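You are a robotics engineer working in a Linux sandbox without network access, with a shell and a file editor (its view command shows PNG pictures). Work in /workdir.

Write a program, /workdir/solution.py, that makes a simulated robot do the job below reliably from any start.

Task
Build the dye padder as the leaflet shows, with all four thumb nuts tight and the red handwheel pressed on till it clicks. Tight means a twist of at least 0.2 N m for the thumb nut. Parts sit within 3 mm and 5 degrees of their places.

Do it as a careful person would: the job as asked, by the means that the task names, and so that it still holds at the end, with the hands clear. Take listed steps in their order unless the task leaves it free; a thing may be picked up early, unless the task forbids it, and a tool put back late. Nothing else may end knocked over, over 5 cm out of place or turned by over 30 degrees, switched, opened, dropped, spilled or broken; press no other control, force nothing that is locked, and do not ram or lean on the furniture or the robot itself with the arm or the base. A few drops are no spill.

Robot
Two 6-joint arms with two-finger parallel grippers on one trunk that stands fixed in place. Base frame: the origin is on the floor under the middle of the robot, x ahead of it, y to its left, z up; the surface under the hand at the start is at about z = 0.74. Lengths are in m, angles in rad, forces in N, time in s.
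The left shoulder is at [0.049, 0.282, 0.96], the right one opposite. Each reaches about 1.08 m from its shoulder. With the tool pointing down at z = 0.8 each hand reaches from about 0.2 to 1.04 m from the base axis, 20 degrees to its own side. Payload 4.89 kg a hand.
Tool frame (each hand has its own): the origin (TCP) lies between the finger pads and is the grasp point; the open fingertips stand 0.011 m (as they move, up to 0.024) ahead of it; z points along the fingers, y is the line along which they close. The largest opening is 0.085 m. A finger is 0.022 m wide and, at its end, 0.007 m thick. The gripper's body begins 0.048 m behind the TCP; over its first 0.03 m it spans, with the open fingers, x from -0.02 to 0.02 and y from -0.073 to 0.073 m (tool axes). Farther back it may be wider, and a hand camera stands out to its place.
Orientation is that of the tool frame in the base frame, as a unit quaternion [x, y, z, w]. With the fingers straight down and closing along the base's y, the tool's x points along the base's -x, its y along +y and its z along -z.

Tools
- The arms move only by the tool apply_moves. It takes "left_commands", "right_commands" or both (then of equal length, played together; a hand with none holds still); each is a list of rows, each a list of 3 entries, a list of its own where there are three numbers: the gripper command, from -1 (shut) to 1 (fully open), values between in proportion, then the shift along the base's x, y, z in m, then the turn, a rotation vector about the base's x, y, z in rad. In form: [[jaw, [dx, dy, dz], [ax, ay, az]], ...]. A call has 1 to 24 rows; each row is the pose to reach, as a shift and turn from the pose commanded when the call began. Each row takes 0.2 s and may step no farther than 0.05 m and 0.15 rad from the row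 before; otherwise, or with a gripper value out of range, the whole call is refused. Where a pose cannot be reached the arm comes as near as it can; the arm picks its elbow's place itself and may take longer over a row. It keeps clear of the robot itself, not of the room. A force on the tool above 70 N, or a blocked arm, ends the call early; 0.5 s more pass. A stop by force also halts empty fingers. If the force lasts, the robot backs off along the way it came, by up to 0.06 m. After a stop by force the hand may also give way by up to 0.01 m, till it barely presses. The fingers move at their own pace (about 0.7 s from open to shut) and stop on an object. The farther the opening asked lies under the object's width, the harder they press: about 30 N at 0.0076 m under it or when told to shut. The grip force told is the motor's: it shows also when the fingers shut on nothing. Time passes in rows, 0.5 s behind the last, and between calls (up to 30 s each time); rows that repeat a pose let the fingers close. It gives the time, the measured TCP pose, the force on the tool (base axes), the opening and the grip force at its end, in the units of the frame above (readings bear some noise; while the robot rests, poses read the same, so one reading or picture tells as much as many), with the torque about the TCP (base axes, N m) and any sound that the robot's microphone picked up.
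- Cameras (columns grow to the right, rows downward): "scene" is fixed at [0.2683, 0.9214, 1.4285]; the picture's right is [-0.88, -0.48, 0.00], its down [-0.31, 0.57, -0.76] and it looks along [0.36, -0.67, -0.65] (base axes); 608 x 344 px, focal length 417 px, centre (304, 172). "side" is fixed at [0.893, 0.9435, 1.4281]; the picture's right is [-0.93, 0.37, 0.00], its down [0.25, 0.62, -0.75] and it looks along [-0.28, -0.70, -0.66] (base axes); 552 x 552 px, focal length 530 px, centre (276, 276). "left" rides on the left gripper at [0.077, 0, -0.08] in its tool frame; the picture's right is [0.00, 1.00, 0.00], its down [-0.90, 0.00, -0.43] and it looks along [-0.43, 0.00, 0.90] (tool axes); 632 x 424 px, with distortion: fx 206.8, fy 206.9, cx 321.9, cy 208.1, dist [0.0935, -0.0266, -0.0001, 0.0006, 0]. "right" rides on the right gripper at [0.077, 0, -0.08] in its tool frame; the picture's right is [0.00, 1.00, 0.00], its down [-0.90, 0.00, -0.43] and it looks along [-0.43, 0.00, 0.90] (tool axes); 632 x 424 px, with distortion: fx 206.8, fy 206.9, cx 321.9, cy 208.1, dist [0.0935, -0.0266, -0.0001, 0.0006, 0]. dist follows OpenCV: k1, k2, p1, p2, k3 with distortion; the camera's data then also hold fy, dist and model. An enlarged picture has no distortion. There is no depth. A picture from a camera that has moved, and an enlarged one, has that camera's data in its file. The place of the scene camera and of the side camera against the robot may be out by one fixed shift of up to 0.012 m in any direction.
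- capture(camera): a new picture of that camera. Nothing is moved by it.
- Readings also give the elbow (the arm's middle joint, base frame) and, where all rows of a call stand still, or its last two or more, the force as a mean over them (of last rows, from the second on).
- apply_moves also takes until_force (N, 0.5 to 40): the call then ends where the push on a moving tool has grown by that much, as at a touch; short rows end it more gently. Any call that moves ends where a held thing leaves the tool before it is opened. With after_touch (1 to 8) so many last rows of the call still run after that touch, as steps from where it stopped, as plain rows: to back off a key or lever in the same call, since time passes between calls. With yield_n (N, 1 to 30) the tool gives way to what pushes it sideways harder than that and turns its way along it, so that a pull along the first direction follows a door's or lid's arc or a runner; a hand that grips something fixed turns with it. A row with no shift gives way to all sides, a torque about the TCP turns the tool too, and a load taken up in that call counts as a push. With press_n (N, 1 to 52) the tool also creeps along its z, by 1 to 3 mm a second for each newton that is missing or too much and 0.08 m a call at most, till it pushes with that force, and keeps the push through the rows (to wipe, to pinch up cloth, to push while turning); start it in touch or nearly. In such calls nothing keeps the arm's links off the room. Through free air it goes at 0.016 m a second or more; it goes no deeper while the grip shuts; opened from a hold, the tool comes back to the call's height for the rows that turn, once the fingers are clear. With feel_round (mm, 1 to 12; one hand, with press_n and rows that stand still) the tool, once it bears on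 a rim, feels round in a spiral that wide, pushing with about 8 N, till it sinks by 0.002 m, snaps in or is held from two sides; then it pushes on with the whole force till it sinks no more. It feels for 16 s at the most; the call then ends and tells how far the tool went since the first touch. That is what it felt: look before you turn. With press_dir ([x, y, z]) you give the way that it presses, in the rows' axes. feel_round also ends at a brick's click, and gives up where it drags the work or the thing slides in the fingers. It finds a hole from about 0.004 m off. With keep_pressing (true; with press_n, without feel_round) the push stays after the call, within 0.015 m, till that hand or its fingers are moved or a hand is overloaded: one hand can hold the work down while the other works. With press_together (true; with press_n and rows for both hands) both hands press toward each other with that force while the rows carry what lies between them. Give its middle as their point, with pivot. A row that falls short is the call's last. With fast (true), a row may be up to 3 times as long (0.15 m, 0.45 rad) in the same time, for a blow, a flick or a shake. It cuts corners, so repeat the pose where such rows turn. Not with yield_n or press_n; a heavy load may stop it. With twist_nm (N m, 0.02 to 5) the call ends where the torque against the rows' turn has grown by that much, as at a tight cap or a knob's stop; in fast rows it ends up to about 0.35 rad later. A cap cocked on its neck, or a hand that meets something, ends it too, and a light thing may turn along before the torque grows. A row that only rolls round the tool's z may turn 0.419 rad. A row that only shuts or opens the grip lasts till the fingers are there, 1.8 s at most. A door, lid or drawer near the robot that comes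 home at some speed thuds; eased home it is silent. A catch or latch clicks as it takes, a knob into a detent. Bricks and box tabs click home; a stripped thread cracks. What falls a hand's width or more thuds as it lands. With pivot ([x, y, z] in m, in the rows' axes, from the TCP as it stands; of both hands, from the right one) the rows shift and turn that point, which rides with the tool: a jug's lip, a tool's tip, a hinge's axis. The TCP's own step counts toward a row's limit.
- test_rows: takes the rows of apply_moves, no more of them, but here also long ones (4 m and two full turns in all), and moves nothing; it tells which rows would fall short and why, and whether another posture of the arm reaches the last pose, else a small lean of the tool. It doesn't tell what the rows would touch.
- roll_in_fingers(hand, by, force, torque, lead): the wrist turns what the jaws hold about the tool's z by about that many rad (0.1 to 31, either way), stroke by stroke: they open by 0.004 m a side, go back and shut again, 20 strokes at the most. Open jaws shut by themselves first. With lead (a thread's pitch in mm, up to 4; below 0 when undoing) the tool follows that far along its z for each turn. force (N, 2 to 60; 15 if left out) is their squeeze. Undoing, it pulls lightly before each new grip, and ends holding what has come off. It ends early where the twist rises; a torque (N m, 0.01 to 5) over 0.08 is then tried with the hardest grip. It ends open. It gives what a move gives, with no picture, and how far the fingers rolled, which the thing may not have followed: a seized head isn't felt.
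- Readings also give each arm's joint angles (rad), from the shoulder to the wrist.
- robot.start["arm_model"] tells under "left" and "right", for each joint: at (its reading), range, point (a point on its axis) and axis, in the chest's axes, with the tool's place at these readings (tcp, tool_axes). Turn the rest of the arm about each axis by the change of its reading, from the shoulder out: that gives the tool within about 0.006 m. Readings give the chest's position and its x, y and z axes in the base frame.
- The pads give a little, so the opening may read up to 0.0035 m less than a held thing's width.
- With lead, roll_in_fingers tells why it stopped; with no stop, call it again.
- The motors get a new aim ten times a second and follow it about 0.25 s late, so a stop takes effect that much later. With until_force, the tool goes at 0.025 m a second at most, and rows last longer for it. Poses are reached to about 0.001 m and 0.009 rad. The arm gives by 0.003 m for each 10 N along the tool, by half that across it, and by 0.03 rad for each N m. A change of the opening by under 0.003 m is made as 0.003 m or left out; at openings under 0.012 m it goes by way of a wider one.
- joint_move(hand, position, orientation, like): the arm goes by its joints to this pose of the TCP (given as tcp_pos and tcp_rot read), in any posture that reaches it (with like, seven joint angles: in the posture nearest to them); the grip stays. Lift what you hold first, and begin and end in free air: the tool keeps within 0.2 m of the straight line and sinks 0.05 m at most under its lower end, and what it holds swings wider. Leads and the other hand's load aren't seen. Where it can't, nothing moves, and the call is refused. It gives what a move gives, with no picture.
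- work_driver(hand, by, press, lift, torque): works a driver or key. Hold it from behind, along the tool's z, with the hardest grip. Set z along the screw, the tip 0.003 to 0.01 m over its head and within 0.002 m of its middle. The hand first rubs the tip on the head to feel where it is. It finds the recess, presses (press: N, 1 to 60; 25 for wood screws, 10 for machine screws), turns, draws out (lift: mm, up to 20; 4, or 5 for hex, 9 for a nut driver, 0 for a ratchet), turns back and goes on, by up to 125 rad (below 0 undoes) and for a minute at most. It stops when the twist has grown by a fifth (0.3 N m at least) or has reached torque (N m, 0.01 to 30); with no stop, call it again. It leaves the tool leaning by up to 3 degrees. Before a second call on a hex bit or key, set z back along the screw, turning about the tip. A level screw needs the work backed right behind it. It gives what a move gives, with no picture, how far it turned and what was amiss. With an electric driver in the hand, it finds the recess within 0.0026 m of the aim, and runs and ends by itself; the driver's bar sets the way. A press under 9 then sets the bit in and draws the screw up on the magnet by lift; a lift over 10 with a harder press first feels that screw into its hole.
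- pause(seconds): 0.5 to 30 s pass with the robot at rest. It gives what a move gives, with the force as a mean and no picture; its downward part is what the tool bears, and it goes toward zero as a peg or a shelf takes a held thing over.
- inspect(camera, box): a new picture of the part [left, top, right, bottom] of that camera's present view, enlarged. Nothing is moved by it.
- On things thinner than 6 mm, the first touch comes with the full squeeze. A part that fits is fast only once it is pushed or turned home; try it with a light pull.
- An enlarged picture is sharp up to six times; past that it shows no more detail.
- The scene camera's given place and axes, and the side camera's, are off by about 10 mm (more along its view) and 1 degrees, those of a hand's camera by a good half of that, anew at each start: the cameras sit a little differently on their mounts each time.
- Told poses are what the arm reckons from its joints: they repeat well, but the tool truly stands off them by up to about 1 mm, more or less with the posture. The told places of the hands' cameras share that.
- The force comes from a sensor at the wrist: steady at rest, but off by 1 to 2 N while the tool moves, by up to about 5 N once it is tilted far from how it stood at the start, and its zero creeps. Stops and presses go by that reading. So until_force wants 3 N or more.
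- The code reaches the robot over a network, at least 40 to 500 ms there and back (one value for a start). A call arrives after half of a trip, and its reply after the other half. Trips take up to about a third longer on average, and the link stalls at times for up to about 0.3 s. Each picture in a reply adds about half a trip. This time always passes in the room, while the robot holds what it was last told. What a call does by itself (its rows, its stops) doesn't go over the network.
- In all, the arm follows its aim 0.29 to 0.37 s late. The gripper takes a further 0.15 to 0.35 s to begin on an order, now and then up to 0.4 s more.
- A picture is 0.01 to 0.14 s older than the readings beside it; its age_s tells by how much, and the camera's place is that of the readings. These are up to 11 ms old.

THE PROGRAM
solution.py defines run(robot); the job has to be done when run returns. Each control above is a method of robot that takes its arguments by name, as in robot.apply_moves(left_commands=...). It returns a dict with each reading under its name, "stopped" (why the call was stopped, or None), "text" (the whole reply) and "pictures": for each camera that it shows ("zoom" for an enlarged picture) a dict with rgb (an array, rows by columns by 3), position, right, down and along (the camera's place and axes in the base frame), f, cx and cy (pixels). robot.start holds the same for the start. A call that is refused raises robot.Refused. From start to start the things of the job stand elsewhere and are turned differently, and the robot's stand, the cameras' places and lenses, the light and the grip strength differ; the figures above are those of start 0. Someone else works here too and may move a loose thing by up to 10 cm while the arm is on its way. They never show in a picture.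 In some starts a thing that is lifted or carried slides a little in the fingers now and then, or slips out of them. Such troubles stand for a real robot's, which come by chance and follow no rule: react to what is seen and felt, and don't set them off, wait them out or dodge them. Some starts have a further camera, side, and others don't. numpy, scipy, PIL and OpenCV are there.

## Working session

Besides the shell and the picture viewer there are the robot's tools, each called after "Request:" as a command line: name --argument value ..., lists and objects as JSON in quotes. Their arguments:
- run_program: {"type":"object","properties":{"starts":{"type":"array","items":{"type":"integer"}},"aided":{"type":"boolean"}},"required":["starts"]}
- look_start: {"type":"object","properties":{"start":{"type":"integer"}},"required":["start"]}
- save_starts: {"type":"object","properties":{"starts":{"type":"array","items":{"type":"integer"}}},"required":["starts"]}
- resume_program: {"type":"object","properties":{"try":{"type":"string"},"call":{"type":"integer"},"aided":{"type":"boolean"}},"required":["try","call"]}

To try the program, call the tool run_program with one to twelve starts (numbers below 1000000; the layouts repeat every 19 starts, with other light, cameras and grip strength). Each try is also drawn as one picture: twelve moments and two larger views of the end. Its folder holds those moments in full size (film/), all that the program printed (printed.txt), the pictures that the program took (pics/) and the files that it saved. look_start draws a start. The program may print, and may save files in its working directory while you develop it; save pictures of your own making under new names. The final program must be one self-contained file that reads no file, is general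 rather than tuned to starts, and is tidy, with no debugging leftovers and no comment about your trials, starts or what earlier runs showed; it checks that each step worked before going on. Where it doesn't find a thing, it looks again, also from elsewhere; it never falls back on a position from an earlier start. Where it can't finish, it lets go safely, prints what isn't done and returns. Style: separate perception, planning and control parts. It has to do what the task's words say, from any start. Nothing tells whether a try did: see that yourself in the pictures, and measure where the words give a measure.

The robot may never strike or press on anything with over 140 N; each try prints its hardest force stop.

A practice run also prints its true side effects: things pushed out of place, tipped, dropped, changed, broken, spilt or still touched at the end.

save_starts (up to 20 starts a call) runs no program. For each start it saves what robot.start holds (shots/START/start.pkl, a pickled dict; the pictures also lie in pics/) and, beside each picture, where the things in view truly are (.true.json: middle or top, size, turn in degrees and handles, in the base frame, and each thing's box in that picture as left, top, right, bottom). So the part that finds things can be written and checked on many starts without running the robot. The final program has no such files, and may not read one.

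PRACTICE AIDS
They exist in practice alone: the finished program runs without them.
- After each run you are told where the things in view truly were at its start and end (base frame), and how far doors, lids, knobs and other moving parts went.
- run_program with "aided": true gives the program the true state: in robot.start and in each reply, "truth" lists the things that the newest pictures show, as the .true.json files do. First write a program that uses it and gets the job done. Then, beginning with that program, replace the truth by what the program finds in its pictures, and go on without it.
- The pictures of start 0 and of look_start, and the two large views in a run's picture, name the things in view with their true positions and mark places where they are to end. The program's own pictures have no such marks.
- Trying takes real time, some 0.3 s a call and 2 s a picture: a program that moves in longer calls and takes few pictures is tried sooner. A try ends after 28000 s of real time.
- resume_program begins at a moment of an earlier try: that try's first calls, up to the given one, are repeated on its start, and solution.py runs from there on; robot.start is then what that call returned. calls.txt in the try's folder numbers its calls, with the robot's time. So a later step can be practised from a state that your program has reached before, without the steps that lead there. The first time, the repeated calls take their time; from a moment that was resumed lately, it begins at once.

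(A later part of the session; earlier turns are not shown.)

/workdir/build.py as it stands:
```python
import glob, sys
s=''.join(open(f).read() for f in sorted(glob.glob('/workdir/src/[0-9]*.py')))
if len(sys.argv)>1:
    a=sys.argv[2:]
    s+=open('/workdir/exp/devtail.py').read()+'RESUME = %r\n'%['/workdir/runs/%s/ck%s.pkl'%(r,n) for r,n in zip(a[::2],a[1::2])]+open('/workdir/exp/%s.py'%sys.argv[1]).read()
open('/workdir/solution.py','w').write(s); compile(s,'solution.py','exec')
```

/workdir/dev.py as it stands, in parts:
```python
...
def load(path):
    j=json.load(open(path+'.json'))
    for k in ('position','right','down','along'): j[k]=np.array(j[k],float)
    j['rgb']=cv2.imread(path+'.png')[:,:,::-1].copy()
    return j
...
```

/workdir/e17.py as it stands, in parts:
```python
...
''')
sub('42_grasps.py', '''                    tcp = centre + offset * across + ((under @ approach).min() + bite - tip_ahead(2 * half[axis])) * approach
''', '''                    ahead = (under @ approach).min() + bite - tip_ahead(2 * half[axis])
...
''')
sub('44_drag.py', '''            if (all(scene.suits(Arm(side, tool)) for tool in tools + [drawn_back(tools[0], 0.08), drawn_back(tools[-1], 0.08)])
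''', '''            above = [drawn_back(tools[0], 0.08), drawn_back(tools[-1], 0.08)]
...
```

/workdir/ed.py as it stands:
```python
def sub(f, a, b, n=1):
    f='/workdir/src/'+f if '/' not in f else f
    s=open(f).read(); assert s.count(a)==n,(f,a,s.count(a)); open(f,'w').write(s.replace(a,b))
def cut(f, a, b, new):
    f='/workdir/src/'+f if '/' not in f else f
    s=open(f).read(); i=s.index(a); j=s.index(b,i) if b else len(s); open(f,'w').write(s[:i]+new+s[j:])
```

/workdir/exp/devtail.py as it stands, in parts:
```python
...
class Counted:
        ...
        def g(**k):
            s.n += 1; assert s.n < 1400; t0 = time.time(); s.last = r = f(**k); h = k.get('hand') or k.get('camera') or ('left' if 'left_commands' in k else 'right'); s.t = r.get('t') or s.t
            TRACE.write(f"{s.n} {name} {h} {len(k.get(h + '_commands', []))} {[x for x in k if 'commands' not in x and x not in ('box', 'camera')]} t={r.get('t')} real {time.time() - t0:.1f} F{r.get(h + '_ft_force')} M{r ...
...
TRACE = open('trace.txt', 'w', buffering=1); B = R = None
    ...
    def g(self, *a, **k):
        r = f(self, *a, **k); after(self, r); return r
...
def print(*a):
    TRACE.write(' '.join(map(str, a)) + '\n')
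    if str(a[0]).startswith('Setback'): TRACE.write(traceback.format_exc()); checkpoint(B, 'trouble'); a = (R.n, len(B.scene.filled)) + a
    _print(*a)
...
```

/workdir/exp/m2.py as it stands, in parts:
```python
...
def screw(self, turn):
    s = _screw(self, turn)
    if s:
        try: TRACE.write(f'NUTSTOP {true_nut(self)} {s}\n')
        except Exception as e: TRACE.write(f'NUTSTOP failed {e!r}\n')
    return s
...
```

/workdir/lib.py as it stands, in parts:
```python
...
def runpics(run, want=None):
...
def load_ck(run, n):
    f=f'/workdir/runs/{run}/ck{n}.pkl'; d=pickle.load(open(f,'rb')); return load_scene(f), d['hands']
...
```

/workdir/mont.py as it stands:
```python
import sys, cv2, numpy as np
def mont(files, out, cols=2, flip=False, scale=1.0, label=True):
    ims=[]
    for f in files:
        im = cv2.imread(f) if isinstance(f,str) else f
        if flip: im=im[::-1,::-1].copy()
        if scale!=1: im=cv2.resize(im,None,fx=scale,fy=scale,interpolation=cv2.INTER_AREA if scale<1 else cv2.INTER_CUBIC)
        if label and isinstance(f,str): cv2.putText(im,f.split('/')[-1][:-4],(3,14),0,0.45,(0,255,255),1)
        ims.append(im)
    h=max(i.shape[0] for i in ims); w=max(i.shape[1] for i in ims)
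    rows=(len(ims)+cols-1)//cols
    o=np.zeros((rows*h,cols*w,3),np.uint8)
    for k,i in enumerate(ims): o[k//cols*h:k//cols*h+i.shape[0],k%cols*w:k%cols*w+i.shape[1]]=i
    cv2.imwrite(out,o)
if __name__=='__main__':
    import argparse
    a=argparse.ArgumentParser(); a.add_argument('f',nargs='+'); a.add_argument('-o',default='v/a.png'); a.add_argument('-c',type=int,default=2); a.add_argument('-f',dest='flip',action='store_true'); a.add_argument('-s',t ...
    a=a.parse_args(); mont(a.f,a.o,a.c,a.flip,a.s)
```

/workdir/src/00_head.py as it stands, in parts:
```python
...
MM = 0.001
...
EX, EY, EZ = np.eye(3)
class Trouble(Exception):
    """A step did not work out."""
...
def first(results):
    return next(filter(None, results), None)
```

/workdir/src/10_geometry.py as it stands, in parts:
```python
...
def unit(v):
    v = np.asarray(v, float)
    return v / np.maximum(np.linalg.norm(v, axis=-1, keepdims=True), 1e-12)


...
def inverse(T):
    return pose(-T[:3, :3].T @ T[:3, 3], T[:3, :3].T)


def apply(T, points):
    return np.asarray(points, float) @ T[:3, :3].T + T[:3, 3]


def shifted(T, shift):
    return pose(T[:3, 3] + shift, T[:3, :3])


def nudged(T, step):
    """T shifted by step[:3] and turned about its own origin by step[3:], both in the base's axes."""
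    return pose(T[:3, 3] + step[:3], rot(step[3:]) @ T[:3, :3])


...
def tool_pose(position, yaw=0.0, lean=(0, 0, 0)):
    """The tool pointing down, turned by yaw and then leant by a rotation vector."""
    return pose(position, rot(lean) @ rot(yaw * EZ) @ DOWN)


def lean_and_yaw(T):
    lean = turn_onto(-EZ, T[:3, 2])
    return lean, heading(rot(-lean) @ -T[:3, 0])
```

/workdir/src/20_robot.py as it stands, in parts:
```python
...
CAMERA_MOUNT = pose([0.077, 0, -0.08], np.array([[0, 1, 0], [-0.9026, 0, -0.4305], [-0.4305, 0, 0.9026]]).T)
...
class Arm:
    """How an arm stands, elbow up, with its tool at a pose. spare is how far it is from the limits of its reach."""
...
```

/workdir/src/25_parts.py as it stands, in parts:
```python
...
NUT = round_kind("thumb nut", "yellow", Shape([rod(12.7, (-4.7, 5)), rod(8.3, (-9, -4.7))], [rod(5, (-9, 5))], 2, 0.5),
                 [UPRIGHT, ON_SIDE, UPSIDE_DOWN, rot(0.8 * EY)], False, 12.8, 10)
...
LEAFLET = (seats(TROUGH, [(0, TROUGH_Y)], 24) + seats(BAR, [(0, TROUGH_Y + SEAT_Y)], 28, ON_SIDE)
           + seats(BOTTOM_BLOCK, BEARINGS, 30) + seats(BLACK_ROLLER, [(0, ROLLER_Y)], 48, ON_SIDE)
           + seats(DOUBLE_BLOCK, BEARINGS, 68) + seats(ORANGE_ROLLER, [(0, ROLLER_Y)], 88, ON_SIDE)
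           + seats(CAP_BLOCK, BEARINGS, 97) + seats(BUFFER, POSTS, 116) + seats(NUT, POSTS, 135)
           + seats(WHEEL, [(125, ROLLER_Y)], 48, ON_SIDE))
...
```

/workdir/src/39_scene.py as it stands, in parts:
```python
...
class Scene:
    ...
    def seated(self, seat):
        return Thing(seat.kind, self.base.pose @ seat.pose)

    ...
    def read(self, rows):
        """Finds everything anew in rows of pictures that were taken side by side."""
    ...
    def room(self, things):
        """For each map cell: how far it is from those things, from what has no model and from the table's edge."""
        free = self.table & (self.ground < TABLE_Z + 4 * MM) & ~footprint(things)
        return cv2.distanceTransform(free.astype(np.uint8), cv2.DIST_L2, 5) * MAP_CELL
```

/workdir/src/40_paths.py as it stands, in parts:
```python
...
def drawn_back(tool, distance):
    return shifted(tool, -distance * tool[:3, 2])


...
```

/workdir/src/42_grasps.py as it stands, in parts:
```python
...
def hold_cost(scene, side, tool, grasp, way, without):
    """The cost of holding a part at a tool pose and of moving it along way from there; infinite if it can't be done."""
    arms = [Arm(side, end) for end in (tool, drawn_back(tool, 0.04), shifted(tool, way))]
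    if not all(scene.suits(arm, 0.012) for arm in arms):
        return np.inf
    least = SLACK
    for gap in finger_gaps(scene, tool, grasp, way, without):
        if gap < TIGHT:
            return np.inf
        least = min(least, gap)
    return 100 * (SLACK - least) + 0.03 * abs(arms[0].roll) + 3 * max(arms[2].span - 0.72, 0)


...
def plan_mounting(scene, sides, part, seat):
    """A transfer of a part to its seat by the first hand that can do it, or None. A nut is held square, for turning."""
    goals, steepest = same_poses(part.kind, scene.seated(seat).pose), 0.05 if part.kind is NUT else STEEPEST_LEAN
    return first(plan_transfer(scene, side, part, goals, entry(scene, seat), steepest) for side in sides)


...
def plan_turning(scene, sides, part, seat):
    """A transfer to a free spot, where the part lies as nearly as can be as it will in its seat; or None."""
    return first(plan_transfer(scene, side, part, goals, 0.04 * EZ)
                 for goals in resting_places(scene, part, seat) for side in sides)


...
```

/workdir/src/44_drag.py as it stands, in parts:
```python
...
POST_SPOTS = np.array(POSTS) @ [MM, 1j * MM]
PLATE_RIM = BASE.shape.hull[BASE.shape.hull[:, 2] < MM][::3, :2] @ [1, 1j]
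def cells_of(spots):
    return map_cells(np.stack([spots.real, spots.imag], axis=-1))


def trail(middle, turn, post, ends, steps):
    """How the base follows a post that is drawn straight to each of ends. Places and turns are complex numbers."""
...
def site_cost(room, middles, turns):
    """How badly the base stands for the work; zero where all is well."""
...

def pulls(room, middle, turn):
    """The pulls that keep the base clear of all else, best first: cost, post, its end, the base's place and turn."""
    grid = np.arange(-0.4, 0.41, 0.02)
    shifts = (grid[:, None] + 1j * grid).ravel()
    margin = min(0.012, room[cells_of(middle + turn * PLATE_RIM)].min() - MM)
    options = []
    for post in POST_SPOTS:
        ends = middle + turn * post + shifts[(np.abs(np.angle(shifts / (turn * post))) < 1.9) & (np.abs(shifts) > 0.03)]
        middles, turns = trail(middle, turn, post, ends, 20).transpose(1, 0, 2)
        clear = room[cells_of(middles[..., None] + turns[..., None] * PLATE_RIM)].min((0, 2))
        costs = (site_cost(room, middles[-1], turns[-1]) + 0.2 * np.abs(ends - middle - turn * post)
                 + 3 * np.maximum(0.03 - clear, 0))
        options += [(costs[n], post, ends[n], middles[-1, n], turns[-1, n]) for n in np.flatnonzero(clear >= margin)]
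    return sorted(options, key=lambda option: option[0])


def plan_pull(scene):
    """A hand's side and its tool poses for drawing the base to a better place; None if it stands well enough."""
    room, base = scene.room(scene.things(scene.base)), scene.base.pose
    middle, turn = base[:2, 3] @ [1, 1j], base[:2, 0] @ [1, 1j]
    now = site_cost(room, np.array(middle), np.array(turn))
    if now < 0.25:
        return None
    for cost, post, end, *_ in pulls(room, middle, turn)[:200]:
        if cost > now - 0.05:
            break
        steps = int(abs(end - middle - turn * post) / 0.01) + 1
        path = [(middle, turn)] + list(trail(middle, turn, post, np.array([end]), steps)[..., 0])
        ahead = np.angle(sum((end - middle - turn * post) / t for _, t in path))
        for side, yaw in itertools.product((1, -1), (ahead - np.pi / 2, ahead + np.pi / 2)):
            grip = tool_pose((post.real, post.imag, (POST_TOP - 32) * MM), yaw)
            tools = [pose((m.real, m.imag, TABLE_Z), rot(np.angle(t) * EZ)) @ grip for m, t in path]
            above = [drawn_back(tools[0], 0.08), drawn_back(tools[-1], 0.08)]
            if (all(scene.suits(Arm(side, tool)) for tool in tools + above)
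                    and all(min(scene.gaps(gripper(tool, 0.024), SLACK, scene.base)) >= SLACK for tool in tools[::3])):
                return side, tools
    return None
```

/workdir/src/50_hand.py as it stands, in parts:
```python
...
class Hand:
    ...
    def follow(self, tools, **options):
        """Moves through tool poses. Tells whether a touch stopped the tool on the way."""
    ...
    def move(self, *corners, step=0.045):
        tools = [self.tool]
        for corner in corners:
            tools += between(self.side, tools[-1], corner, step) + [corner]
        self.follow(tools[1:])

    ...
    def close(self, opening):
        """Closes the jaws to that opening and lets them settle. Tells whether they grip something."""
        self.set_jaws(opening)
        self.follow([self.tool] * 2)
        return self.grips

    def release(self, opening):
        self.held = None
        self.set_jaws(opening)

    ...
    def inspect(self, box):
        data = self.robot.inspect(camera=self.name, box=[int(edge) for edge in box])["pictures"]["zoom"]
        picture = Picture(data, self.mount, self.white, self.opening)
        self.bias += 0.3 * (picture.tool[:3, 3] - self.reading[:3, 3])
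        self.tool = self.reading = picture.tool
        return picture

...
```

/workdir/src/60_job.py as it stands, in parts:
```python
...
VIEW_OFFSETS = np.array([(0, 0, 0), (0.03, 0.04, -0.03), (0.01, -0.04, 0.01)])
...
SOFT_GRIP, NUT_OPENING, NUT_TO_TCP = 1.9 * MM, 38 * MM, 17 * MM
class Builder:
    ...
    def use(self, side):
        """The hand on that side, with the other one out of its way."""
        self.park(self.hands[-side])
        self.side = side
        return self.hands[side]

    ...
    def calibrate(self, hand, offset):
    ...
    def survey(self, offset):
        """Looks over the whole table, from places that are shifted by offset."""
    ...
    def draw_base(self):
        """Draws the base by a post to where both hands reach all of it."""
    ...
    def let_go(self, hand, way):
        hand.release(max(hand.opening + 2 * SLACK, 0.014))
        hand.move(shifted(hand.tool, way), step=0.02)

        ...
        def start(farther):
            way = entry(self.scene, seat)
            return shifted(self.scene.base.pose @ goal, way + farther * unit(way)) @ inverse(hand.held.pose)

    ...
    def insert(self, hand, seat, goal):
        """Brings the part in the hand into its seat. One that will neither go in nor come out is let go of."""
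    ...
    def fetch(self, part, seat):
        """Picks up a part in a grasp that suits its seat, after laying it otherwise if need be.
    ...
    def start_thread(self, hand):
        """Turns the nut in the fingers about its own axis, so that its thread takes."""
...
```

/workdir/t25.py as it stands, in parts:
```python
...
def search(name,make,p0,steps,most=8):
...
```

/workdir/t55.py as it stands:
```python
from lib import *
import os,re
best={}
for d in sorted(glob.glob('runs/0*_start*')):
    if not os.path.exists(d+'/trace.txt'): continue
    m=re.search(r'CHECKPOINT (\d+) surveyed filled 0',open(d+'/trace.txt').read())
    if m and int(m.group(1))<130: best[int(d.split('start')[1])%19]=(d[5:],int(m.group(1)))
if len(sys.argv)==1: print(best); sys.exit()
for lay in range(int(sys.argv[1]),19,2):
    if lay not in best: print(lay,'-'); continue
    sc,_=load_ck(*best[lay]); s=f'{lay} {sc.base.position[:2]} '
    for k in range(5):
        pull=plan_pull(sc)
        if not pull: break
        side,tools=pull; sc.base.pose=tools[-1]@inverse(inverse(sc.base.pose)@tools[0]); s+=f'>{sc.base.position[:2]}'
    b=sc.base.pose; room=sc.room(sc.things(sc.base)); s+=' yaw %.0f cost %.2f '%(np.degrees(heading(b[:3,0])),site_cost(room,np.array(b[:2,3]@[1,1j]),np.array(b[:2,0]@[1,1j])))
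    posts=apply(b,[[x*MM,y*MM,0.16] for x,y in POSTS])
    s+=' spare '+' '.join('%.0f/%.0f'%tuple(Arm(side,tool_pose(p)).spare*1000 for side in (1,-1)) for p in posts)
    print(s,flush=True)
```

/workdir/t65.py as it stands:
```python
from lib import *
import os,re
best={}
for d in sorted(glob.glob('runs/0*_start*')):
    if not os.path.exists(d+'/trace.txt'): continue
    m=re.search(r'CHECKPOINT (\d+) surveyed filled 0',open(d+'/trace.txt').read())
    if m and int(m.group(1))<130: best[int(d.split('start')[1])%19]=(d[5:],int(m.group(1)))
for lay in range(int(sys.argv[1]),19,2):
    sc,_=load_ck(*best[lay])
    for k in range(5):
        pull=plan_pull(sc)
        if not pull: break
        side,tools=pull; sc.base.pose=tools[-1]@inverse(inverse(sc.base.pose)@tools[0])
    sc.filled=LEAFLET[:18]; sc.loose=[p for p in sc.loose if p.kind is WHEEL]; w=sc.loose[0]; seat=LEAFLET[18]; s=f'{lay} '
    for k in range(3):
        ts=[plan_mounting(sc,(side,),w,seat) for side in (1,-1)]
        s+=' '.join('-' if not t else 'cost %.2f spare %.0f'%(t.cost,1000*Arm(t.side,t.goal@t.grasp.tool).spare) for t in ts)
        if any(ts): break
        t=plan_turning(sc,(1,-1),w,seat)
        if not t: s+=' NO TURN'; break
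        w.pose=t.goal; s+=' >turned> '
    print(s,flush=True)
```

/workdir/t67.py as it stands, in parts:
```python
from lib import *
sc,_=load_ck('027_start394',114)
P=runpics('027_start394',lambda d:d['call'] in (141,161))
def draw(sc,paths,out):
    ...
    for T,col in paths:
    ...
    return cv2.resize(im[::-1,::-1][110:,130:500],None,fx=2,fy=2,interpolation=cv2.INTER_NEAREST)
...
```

View /workdir/v/a.png

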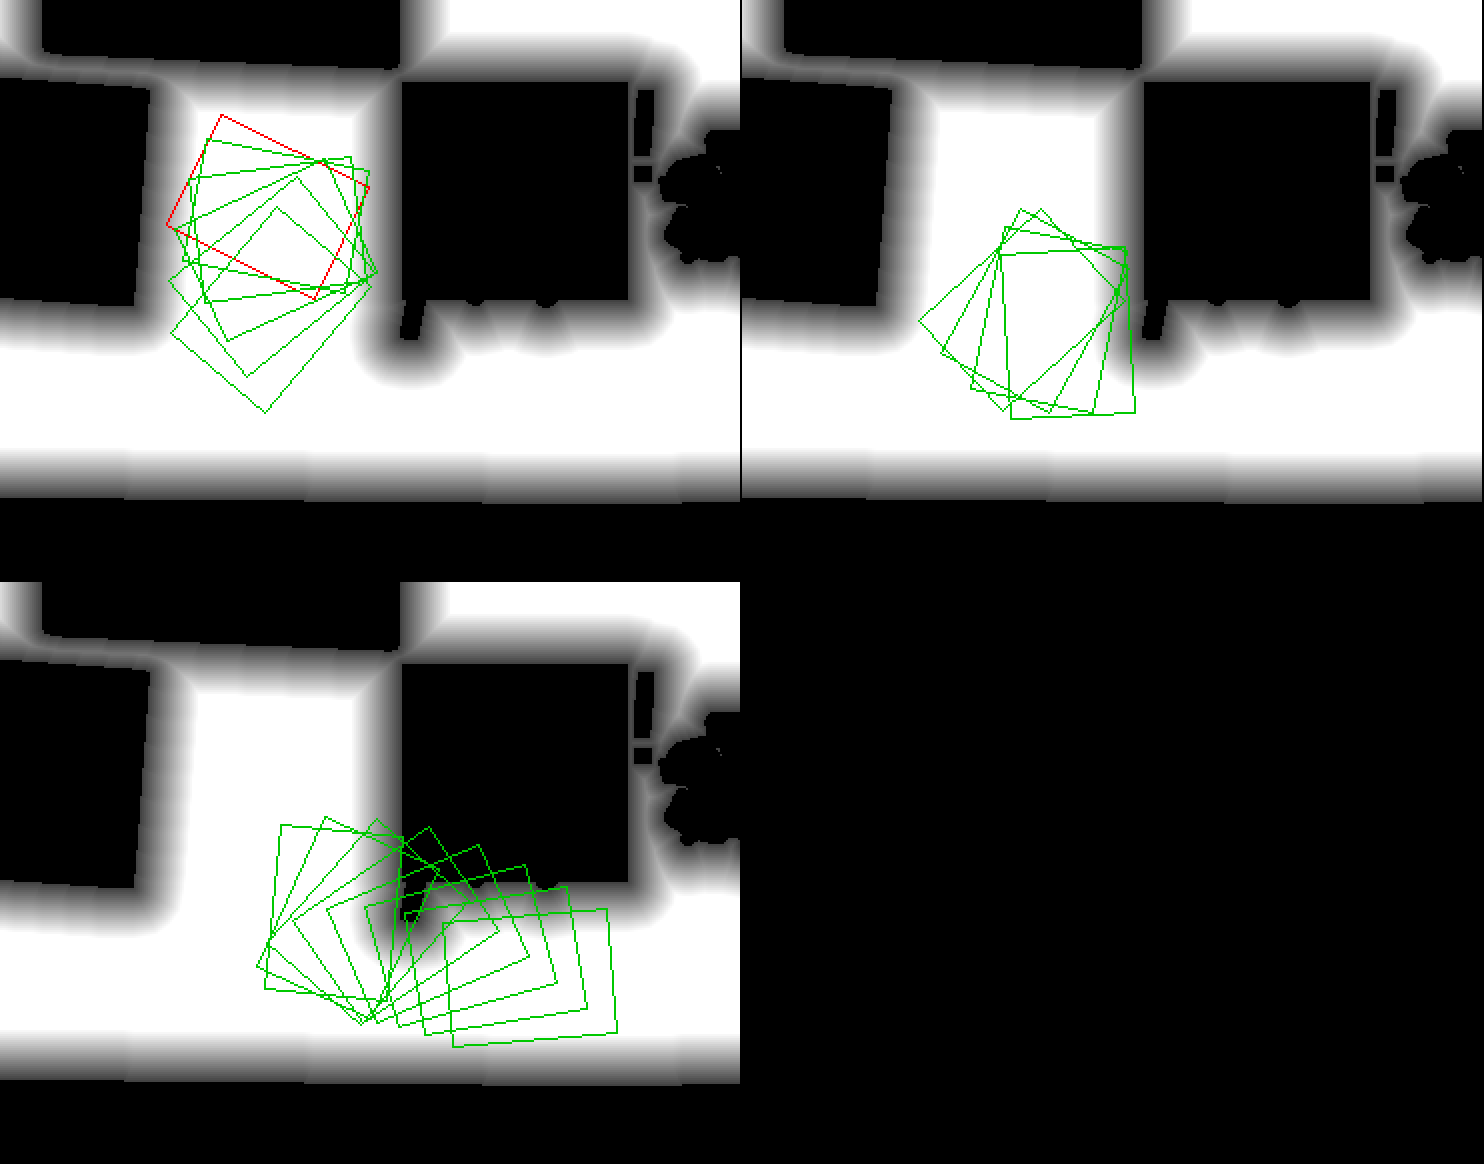

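```bash
cd /workdir && cat > t68.py <<'EOF'
from lib import *
import re
D=[]
for run in sorted(glob.glob('runs/02[267]_start*')):
    f=open(run+'/pics.pkl','rb'); S=[]
    while True:
        try: d=pickle.load(f)
        except Exception: break
        if 'draw_base' in d['tags']: S.append((d['call'],d['scene']['base'][1],d['scene']['n']))
        if d['call']>260: break
    L=open(run+'/trace.txt').read().split('\n'); calls={int(l.split()[0]):(i,l) for i,l in enumerate(L) if l[:1].isdigit() and ' apply_moves ' in l or ' inspect ' in l}
    P=lambda c:np.array(eval(re.search(r' p(\[.*?\])',calls[c][1]).group(1)))
    for c,(i,l) in calls.items():
        if c<260 and re.search(r'apply_moves \w+ 1 \[\].* w0.00[78]\d* g[23]',l):
            e=c+1
            while re.search(r' w0.00[78]',calls[e+1][1]): e+=1
            k=next(j for j in range(calls[e][0],len(L)) if 'refit_base' in L[j]); m=re.search(r'base ([\d.]+) seen .* moved \[(.*)\]',L[k]); mv=np.array(m.group(2).split(),float)/1000
            before=[s for s in S if s[0]<c][-1]; after=[s for s in S if s[0]>e][0]
            if before[2]: continue
            kb=max(j for j in range(i) if 'refit_base' in L[j]); mb=np.array(re.search(r'moved \[(.*)\]',L[kb]).group(1).split(),float)/1000
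            B0=nudged(before[1],mb); B1=nudged(after[1],mv); a,b=P(c)[:2]@[1,1j],P(e)[:2]@[1,1j]
            D.append((run[5:],B0,B1,a,b,float(m.group(1)),mv[5]))
pickle.dump(D,open('/tmp/pulls.pkl','wb'))
import lib
for run,B0,B1,a,b,s,e in D:
    m,t=B0[:2,3]@[1,1j],B0[:2,0]@[1,1j]; post=POST_SPOTS[np.abs(m+t*POST_SPOTS-a).argmin()]; true=np.angle((B1[:2,0]@[1,1j])/t); o=[]
    for H in (.12,.135,.147,.16,.175,.19):
        lib.HITCH=H; o.append(np.angle(lib.trail(m,t,post,np.array([b]),30)[-1,1,0]/t)-true)
    print(run,'%.2f post %4.0f %4.0f len %.2f turn %6.0f'%(s,post.real*1000,post.imag*1000,abs(b-a),true*1000),np.round(np.array(o)*1000).astype(int))
EOF
python t68.py
```

```text
022_start190 0.86 post  -85  -10 len 0.22 turn   -990 [ -8  42  81 121 164 204]
022_start191 0.81 post  -85  -10 len 0.32 turn   1636 [  19  -44  -96 -152 -216 -278]
022_start192 0.81 post   85   46 len 0.19 turn    652 [  21  -14  -41  -68  -97 -124]
022_start193 0.83 post  -85  -10 len 0.22 turn    882 [ -44  -84 -114 -146 -180 -212]
022_start194 0.81 post   85  -10 len 0.36 turn  -1265 [ -8  26  54  85 122 158]
022_start194 0.82 post   85  -10 len 0.23 turn   1189 [ 216  132   68    3  -68 -132]
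022_start197 0.84 post  -85  -10 len 0.22 turn    898 [  17  -27  -61  -96 -134 -169]
022_start200 0.82 post   85   46 len 0.25 turn   1221 [ 156   86   31  -26  -87 -145]
022_start201 0.77 post   85   46 len 0.30 turn  -1528 [-12  51 102 157 218 277]
022_start205 0.78 post   85   46 len 0.09 turn    -68 [73 72 72 72 71 71]
022_start207 0.81 post   85  -10 len 0.15 turn   -626 [-36   7  39  70 103 132]
026_start287 0.85 post   85  -10 len 0.28 turn   1409 [ 160   87   28  -34 -102 -167]
026_start289 0.78 post   85  -10 len 0.36 turn  -1336 [ 70 103 131 162 198 234]
026_start289 0.78 post   85  -10 len 0.23 turn   1164 [287 197 128  58 -17 -85]
026_start290 0.80 post   85  -10 len 0.34 turn    628 [-26 -40 -53 -67 -83 -99]
026_start291 0.87 post  -85  -10 len 0.29 turn    617 [  6 -14 -30 -47 -67 -86]
026_start292 0.81 post  -85   46 len 0.29 turn   1524 [  45  -22  -76 -133 -198 -260]
026_start293 0.85 post   85  -10 len 0.21 turn    645 [ -26  -56  -78 -101 -126 -149]
026_start294 0.78 post   85   46 len 0.21 turn    -80 [76 76 76 76 77 77]
026_start295 0.84 post   85   46 len 0.23 turn   1143 [ 218  141   82   21  -44 -104]
026_start297 0.80 post   85  -10 len 0.30 turn  -1292 [-42   7  46  89 137 184]
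026_start297 0.80 post   85  -10 len 0.16 turn    822 [248 167 109  52  -7 -60]
026_start299 0.71 post   85   46 len 0.23 turn   1206 [ 276  185  116   45  -30 -100]
026_start299 0.43 post   85   46 len 0.12 turn    657 [250 168 110  56   1 -47]
026_start300 0.81 post   85  -10 len 0.18 turn    974 [ 205  125   67    8  -53 -109]
026_start303 0.83 post   85  -10 len 0.14 turn   -245 [-67 -47 -33 -18  -3  10]
027_start380 0.83 post  -85   46 len 0.16 turn   -186 [-27 -15  -6   3  13  22]
027_start381 0.80 post   85  -10 len 0.26 turn  -1323 [-77 -12  39  93 152 208]
027_start382 0.83 post   85  -10 len 0.28 turn   1492 [  71   -1  -58 -119 -187 -251]
027_start383 0.84 post  -85  -10 len 0.22 turn    959 [ -21  -66 -101 -137 -176 -212]
027_start386 0.78 post  -85  -10 len 0.29 turn    580 [ 39  19   4 -14 -33 -52]
027_start390 0.81 post   85   46 len 0.23 turn   1154 [ 212  135   76   15  -50 -111]
027_start391 0.29 post   85   46 len 0.29 turn  -1458 [-70  -6  45  99 160 219]
027_start394 0.80 post   85   46 len 0.23 turn   1199 [278 188 120  50 -26 -95]
027_start394 0.80 post   85   46 len 0.14 turn    730 [288 200 139  79  19 -33]
027_start394 0.29 post  -85   46 len 0.34 turn  -1286 [-186 -139 -101  -59  -10   37]
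027_start397 0.79 post   85  -10 len 0.15 turn   -634 [-34  10  42  74 107 137]
```

```bash
cd /workdir && cat > t69.py <<'EOF'
from lib import *
import lib
D=[d for d in pickle.load(open('/tmp/pulls.pkl','rb')) if d[5]>.6]
def err(x):
    o=[]; lib.HITCH=x[0]; c=x[1]+1j*x[2]
    for run,B0,B1,a,b,s,e in D:
        m,t=B0[:2,3]@[1,1j],B0[:2,0]@[1,1j]; post=POST_SPOTS[np.abs(m+t*POST_SPOTS-a).argmin()]; true=np.angle((B1[:2,0]@[1,1j])/t)
        o.append(np.angle(lib.trail(m+t*c,t,post-c,np.array([b]),20)[-1,1,0]/t)-true)
    return np.array(o)
print(np.round(err([.147,0,0])*1000))
r=least_squares(err,[.147,0,0],x_scale=.01); print(r.x*1000,np.round(r.fun*1000))
r=least_squares(lambda x:err([x[0],0,x[1]]),[.147,0],x_scale=.01); print(r.x*1000,np.round(r.fun*1000),np.std(r.fun))
EOF
python t69.py
```

```text
[  85. -101.  -44. -118.   59.   64.  -65.   26.  108.   72.   41.   23.  136.  125.  -56.  -33.  -81.  -81.   76.   78.   52.  107.  113.   64.  -32.   -5.   44.  -63. -105.    1.   72.  116.  137.
   45.]
[145.82  11.25  -5.34] [ 128.  -49. -117.  -66.   12.   43.  -14.  -39.   28.   20.   10.   -5.   89.  106. -101.   26.  -80. -117.   -9.   20.    8.   92.   65.   45.  -64.   -9.    5.  -92.  -54.   60.   14.   67.  113.
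   13.]
[147.81  -5.92] [ 134.  -58.  -81.  -72.    3.   25.  -20.   -9.   76.   48.    7.  -24.   80.   88. -117.   23.  -51. -132.   37.   45.    3.   77.   84.   28.  -70.   30.    4. -111.  -60.   57.   39.   87.  121.
   10.] 0.06740905776957176
```

```bash
cd /workdir && cat > e19.py <<'EOF'
from ed import *
cut('44_drag.py', "def pulls(", "def plan_pull(", '''def pulls(room, middle, turn):
    """The pulls that keep or bring the base clear of all else, best first, each as its cost, post and end."""
    grid, steps = np.arange(-0.4, 0.41, 0.02), 20
    shifts = (grid[:, None] + 1j * grid).ravel()
    at_first = room[cells_of(middle + turn * PLATE_RIM)].min()
    options = []
    for post in POST_SPOTS:
        ways = shifts[(np.abs(np.angle(shifts / (turn * post))) < 1.9) & (np.abs(shifts) > 0.03)]
        ends = middle + turn * post + ways
        middles, turns = trail(middle, turn, post, ends, steps).transpose(1, 0, 2)
        clear = room[cells_of(middles[..., None] + turns[..., None] * PLATE_RIM)].min(-1)
        needed = np.minimum(at_first - MM + 0.1 * np.linspace(0, np.abs(ways), steps + 1)[1:], 0.012)
        costs = site_cost(room, middles[-1], turns[-1]) + 0.2 * np.abs(ways) + 3 * np.maximum(0.03 - clear.min(0), 0)
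        options += [(costs[n], post, ends[n]) for n in np.flatnonzero(np.all(clear >= needed, axis=0))]
    return sorted(options, key=lambda option: option[0])


''')
sub('44_drag.py', "for cost, post, end, *_ in pulls", "for cost, post, end in pulls")
sub('42_grasps.py', "drawn_back(tool, 0.04), shifted(tool, way))]", "drawn_back(tool, 0.04), shifted(tool, way + 0.01 * unit(way)))]")
EOF
python e19.py; export OMP_NUM_THREADS=1; python t67.py; (python t65.py 0 > /tmp/a0 2>&1; python t55.py 0 >> /tmp/a0) & (python t65.py 1 > /tmp/a1 2>&1; python t55.py 1 >> /tmp/a1); wait; cat /tmp/a0 /tmp/a1; python - <<'EOF'
import re
L=open('/workdir/runs/027_start389/trace.txt').read().split('\n'); t=0
for l in L:
    m=re.match(r'(\d+) .* real ([\d.]+)',l)
    if m: t+=float(m.group(2))
    if l.startswith('CHECKPOINT'): print(l,int(t),end=' | ')
EOF
```

```text
[0.62 0.29] 63.88470889973434 room 0.040492248 cost 1.8554173511760952 (1, array([0.61, 0.38]), array([0.39, 0.3 ]))
[0.49 0.27] 132.6179409991482 room 0.0275 cost 0.8030028237991343 (1, array([0.39, 0.31]), array([0.37, 0.17]))
[0.46 0.21] 174.43926444984325 room 0.0 cost 0.29999998211860657 None
0 cost 1.27 spare 70 cost 2.23 spare 29
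2 - cost 1.75 spare 70
4 cost 1.74 spare 103 cost 1.73 spare 96
6 cost 1.76 spare 116 -
8 cost 1.21 spare 114 cost 1.11 spare 120
10 cost 2.03 spare 47 -
12 cost 1.73 spare 99 cost 1.68 spare 106
14 - cost 2.27 spare 45
16 - - >turned> cost 0.65 spare 87 cost 0.61 spare 76
18 cost 1.63 spare 49 cost 1.78 spare 82
0 [0.59 0.24] >[0.43 0.18] yaw 48 cost 0.00  spare 120/120 105/82 120/110 120/78
2 [0.59 0.29] >[0.42 0.2 ] yaw -150 cost 0.02  spare 120/103 120/120 97/77 120/112
4 [0.81 0.3 ] >[0.51 0.25]>[0.52 0.11] yaw -93 cost 0.00  spare 120/120 120/101 120/120 120/120
6 [0.71 0.26] >[0.45 0.17] yaw 15 cost 0.01  spare 120/108 86/67 120/120 120/97
8 [0.64 0.26] >[0.53 0.09] yaw -116 cost 0.00  spare 120/120 120/109 120/120 120/120
10 [0.63 0.25] >[0.49 0.23] yaw 156 cost 0.04  spare 120/94 120/120 96/42 99/64
12 [0.71 0.29] >[0.47 0.26]>[0.46 0.15] yaw -106 cost 0.06  spare 120/117 120/109 120/120 120/120
14 [0.62 0.29] >[0.49 0.28]>[0.44 0.21] yaw -166 cost 0.27  spare 120/91 120/120 87/69 120/112
16 [0.53 0.14]  yaw 132 cost 0.05  spare 120/120 120/120 120/120 120/120
18 [0.61 0.19] >[0.48 0.16] yaw -162 cost 0.00  spare 120/102 120/120 120/120 120/120
1 - cost 1.76 spare 54
3 cost 1.25 spare 114 cost 1.81 spare 21
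5 cost 1.14 spare 91 cost 1.07 spare 81
7 cost 1.09 spare 117 cost 1.53 spare 85
9 cost 2.05 spare 49 cost 1.08 spare 57
11 - - >turned> cost 0.59 spare 53 cost 0.64 spare 86
13 cost 1.70 spare 95 -
15 cost 2.54 spare 46 cost 1.78 spare 77
17 cost 1.84 spare 94 cost 1.56 spare 114
1 [0.63 0.24] >[0.44 0.22]>[0.43 0.19] yaw -155 cost 0.00  spare 120/105 120/120 94/74 120/108
3 [0.61 0.27] >[0.45 0.16] yaw 29 cost 0.00  spare 120/120 108/92 120/120 120/102
5 [0.72 0.34] >[0.43 0.18] yaw -141 cost 0.00  spare 120/106 120/120 118/95 120/120
7 [0.59 0.26] >[0.42 0.18] yaw 51 cost 0.00  spare 120/112 100/68 120/116 115/60
9 [0.75 0.17] >[0.53 0.17] yaw 152 cost 0.00  spare 120/112 120/120 120/111 120/120
11 [0.7  0.28] >[0.51 0.21]>[0.51 0.19] yaw 148 cost 0.06  spare 120/117 120/120 120/89 120/103
13 [0.57 0.31] >[0.41 0.21]>[0.4  0.18] yaw 61 cost 0.04  spare 120/105 102/56 120/85 84/30
15 [0.52 0.28] >[0.42 0.2 ] yaw -149 cost 0.00  spare 120/97 120/120 97/77 120/115
17 [0.64 0.17] >[0.55 0.09] yaw -128 cost 0.00  spare 120/112 120/106 120/120 120/120
CHECKPOINT 114 surveyed filled 0 187 | CHECKPOINT 135 drawn filled 0 271 | CHECKPOINT 171  filled 1 367 | CHECKPOINT 200  filled 2 440 | CHECKPOINT 231  filled 3 521 | CHECKPOINT 263  filled 4 599 | CHECKPOINT 294  filled 5 662 | CHECKPOINT 326  filled 6 750 | CHECKPOINT 358  filled 7 840 | CHECKPOINT 389  filled 8 902 | CHECKPOINT 418  filled 9 988 | CHECKPOINT 446  filled 10 1094 | CHECKPOINT 477  filled 11 1244 | CHECKPOINT 506  filled 12 1353 | CHECKPOINT 540  filled 13 1510 | CHECKPOINT 569  filled 14 1632 | CHECKPOINT 612  filled 15 2403 | CHECKPOINT 655  filled 16 3224 | CHECKPOINT 695  filled 17 3811 | CHECKPOINT 739  filled 18 4342 | CHECKPOINT 786  filled 19 4478 | 
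```

```bash
cd /workdir && cat > exp/m3.py <<'EOF'
def true_yaw(hand):
    r = R.inspect(camera=hand.name, box=[270, 215, 375, 285]); T = r.get('truth') or []; T = T.get('things', []) if isinstance(T, dict) else T
    T = [t for t in T if 'nut' in t['name'] and np.linalg.norm(np.subtract(t['centre'], hand.reading[:3, 3])[:2]) < 0.012]
    if not T:
        r = R.capture(camera=hand.name); T = r.get('truth') or []; T = T.get('things', []) if isinstance(T, dict) else T
        T = [t for t in T if 'nut' in t['name'] and np.linalg.norm(np.subtract(t['centre'], hand.reading[:3, 3])[:2]) < 0.012]
    if T: true_yaw.z = T[0]['centre'][2]
    return T[0]['yaw'] if T else np.nan
def main(b):
    for side, hand in b.hands.items(): b.calibrate(b.use(side), VIEW_OFFSETS[0])
    b.survey(VIEW_OFFSETS[0]); b.draw_base(); seat = LEAFLET[14]
    T = R.start.get('truth') or []; T = T.get('things', []) if isinstance(T, dict) else T; T = [t for t in T if 'nut' in t['name']]
    nuts = sorted((p for p in b.scene.loose if p.kind is NUT), key=lambda p: np.linalg.norm(p.position - T[0]['centre']) if T else 0)
    hand, goal = first(b.fetch(p, seat) for p in nuts); b.insert(hand, seat, goal); b.start_thread(hand)
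    at = b.scene.seated(seat).position + NUT_TO_TCP * EZ; mid = Arm(hand.side, tool_pose(at)).heading
    def place(yaw):
        hand.release(NUT_OPENING); hand.tool = hand.reading; hand.move(tool_pose(at, yaw))
    def roll():
        for _ in range(5):
            place(lean_and_yaw(hand.tool)[1]); s = hand.screw(31)
            if s: return s
        raise Trouble('no stop')
    def turn(by, step):
        t0 = hand.tool; hand.follow([nudged(t0, np.r_[0, 0, 0, -a * EZ]) for a in np.linspace(0, by, int(abs(by) / step + .5) + 1)[1:]])
    s = roll(); Y = true_yaw(hand); print('first', s[:30], Y, getattr(true_yaw, 'z', None))
    rel = lambda: (Y - true_yaw(hand) + 180) % 360 - 180
    def procedures(tag):
        out = ['%.0f' % rel()]
        for step in (0.05, 0.135):
            place(mid + 0.6); hand.close(0); out.append('g%.0f' % rel()); turn(1.2, step); hand.release(NUT_OPENING); out.append('w%.0f' % rel())
        print(tag, ' '.join(out), hand.heard[-60:])
    procedures('P0')
    place(mid - 0.5); hand.follow([hand.tool] * 2); m0 = R.last[hand.name + '_moment'][2]; hand.close(0); out = []
    for by, n in ((-0.05, 8), (-0.2, 5), (0.1, 8), (0.025, 36)):
        for k in range(n):
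            turn(by, min(abs(by), 0.1)); m, w = R.last[hand.name + '_moment'][2] - m0, hand.opening
            out.append('%.0f:%.0f:%.1f' % (rel(), 100 * m, w * 1000))
        out.append('|')
    TRACE.write('CURVE ' + ' '.join(out) + '\n')
    for n, back in enumerate((1.3, 1.7)):
        place(mid - 0.9); hand.close(0); turn(-back, 0.1); loose = rel(); s = roll(); procedures('P%d from %.0f %s' % (n + 1, loose, s[:12]))
    b.let_go(hand, 0.04 * EZ)
EOF
python build.py m3; python - <<'EOF'
from lib import *
# where the nut shows in the hand camera, and graspability in the 394 state
q=apply(inverse(CAMERA_MOUNT),[0,0,.017]); print(q[:2]/q[2]*206.8+[321.9,208.1])
sc,_=load_ck('027_start394',114); sc.base.pose=runpics('027_start394',lambda d:d['call']==160)[0].scene.base.pose
for n,seat in enumerate(LEAFLET):
    sc.filled=LEAFLET[:n]; ps=[p for p in sc.loose if p.kind is seat.kind]; r=None
    for p in ps:
        r='M' if plan_mounting(sc,(1,-1),p,seat) else 'T' if plan_turning(sc,(1,-1),p,seat) else None
        if r: sc.loose.remove(p); break
    print(n,r,end=' | ',flush=True)
EOF
```

```text
[321.9  255.63]
Traceback (most recent call last):
  File "<stdin>", line 4, in <module>
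IndexError: list index out of range
```

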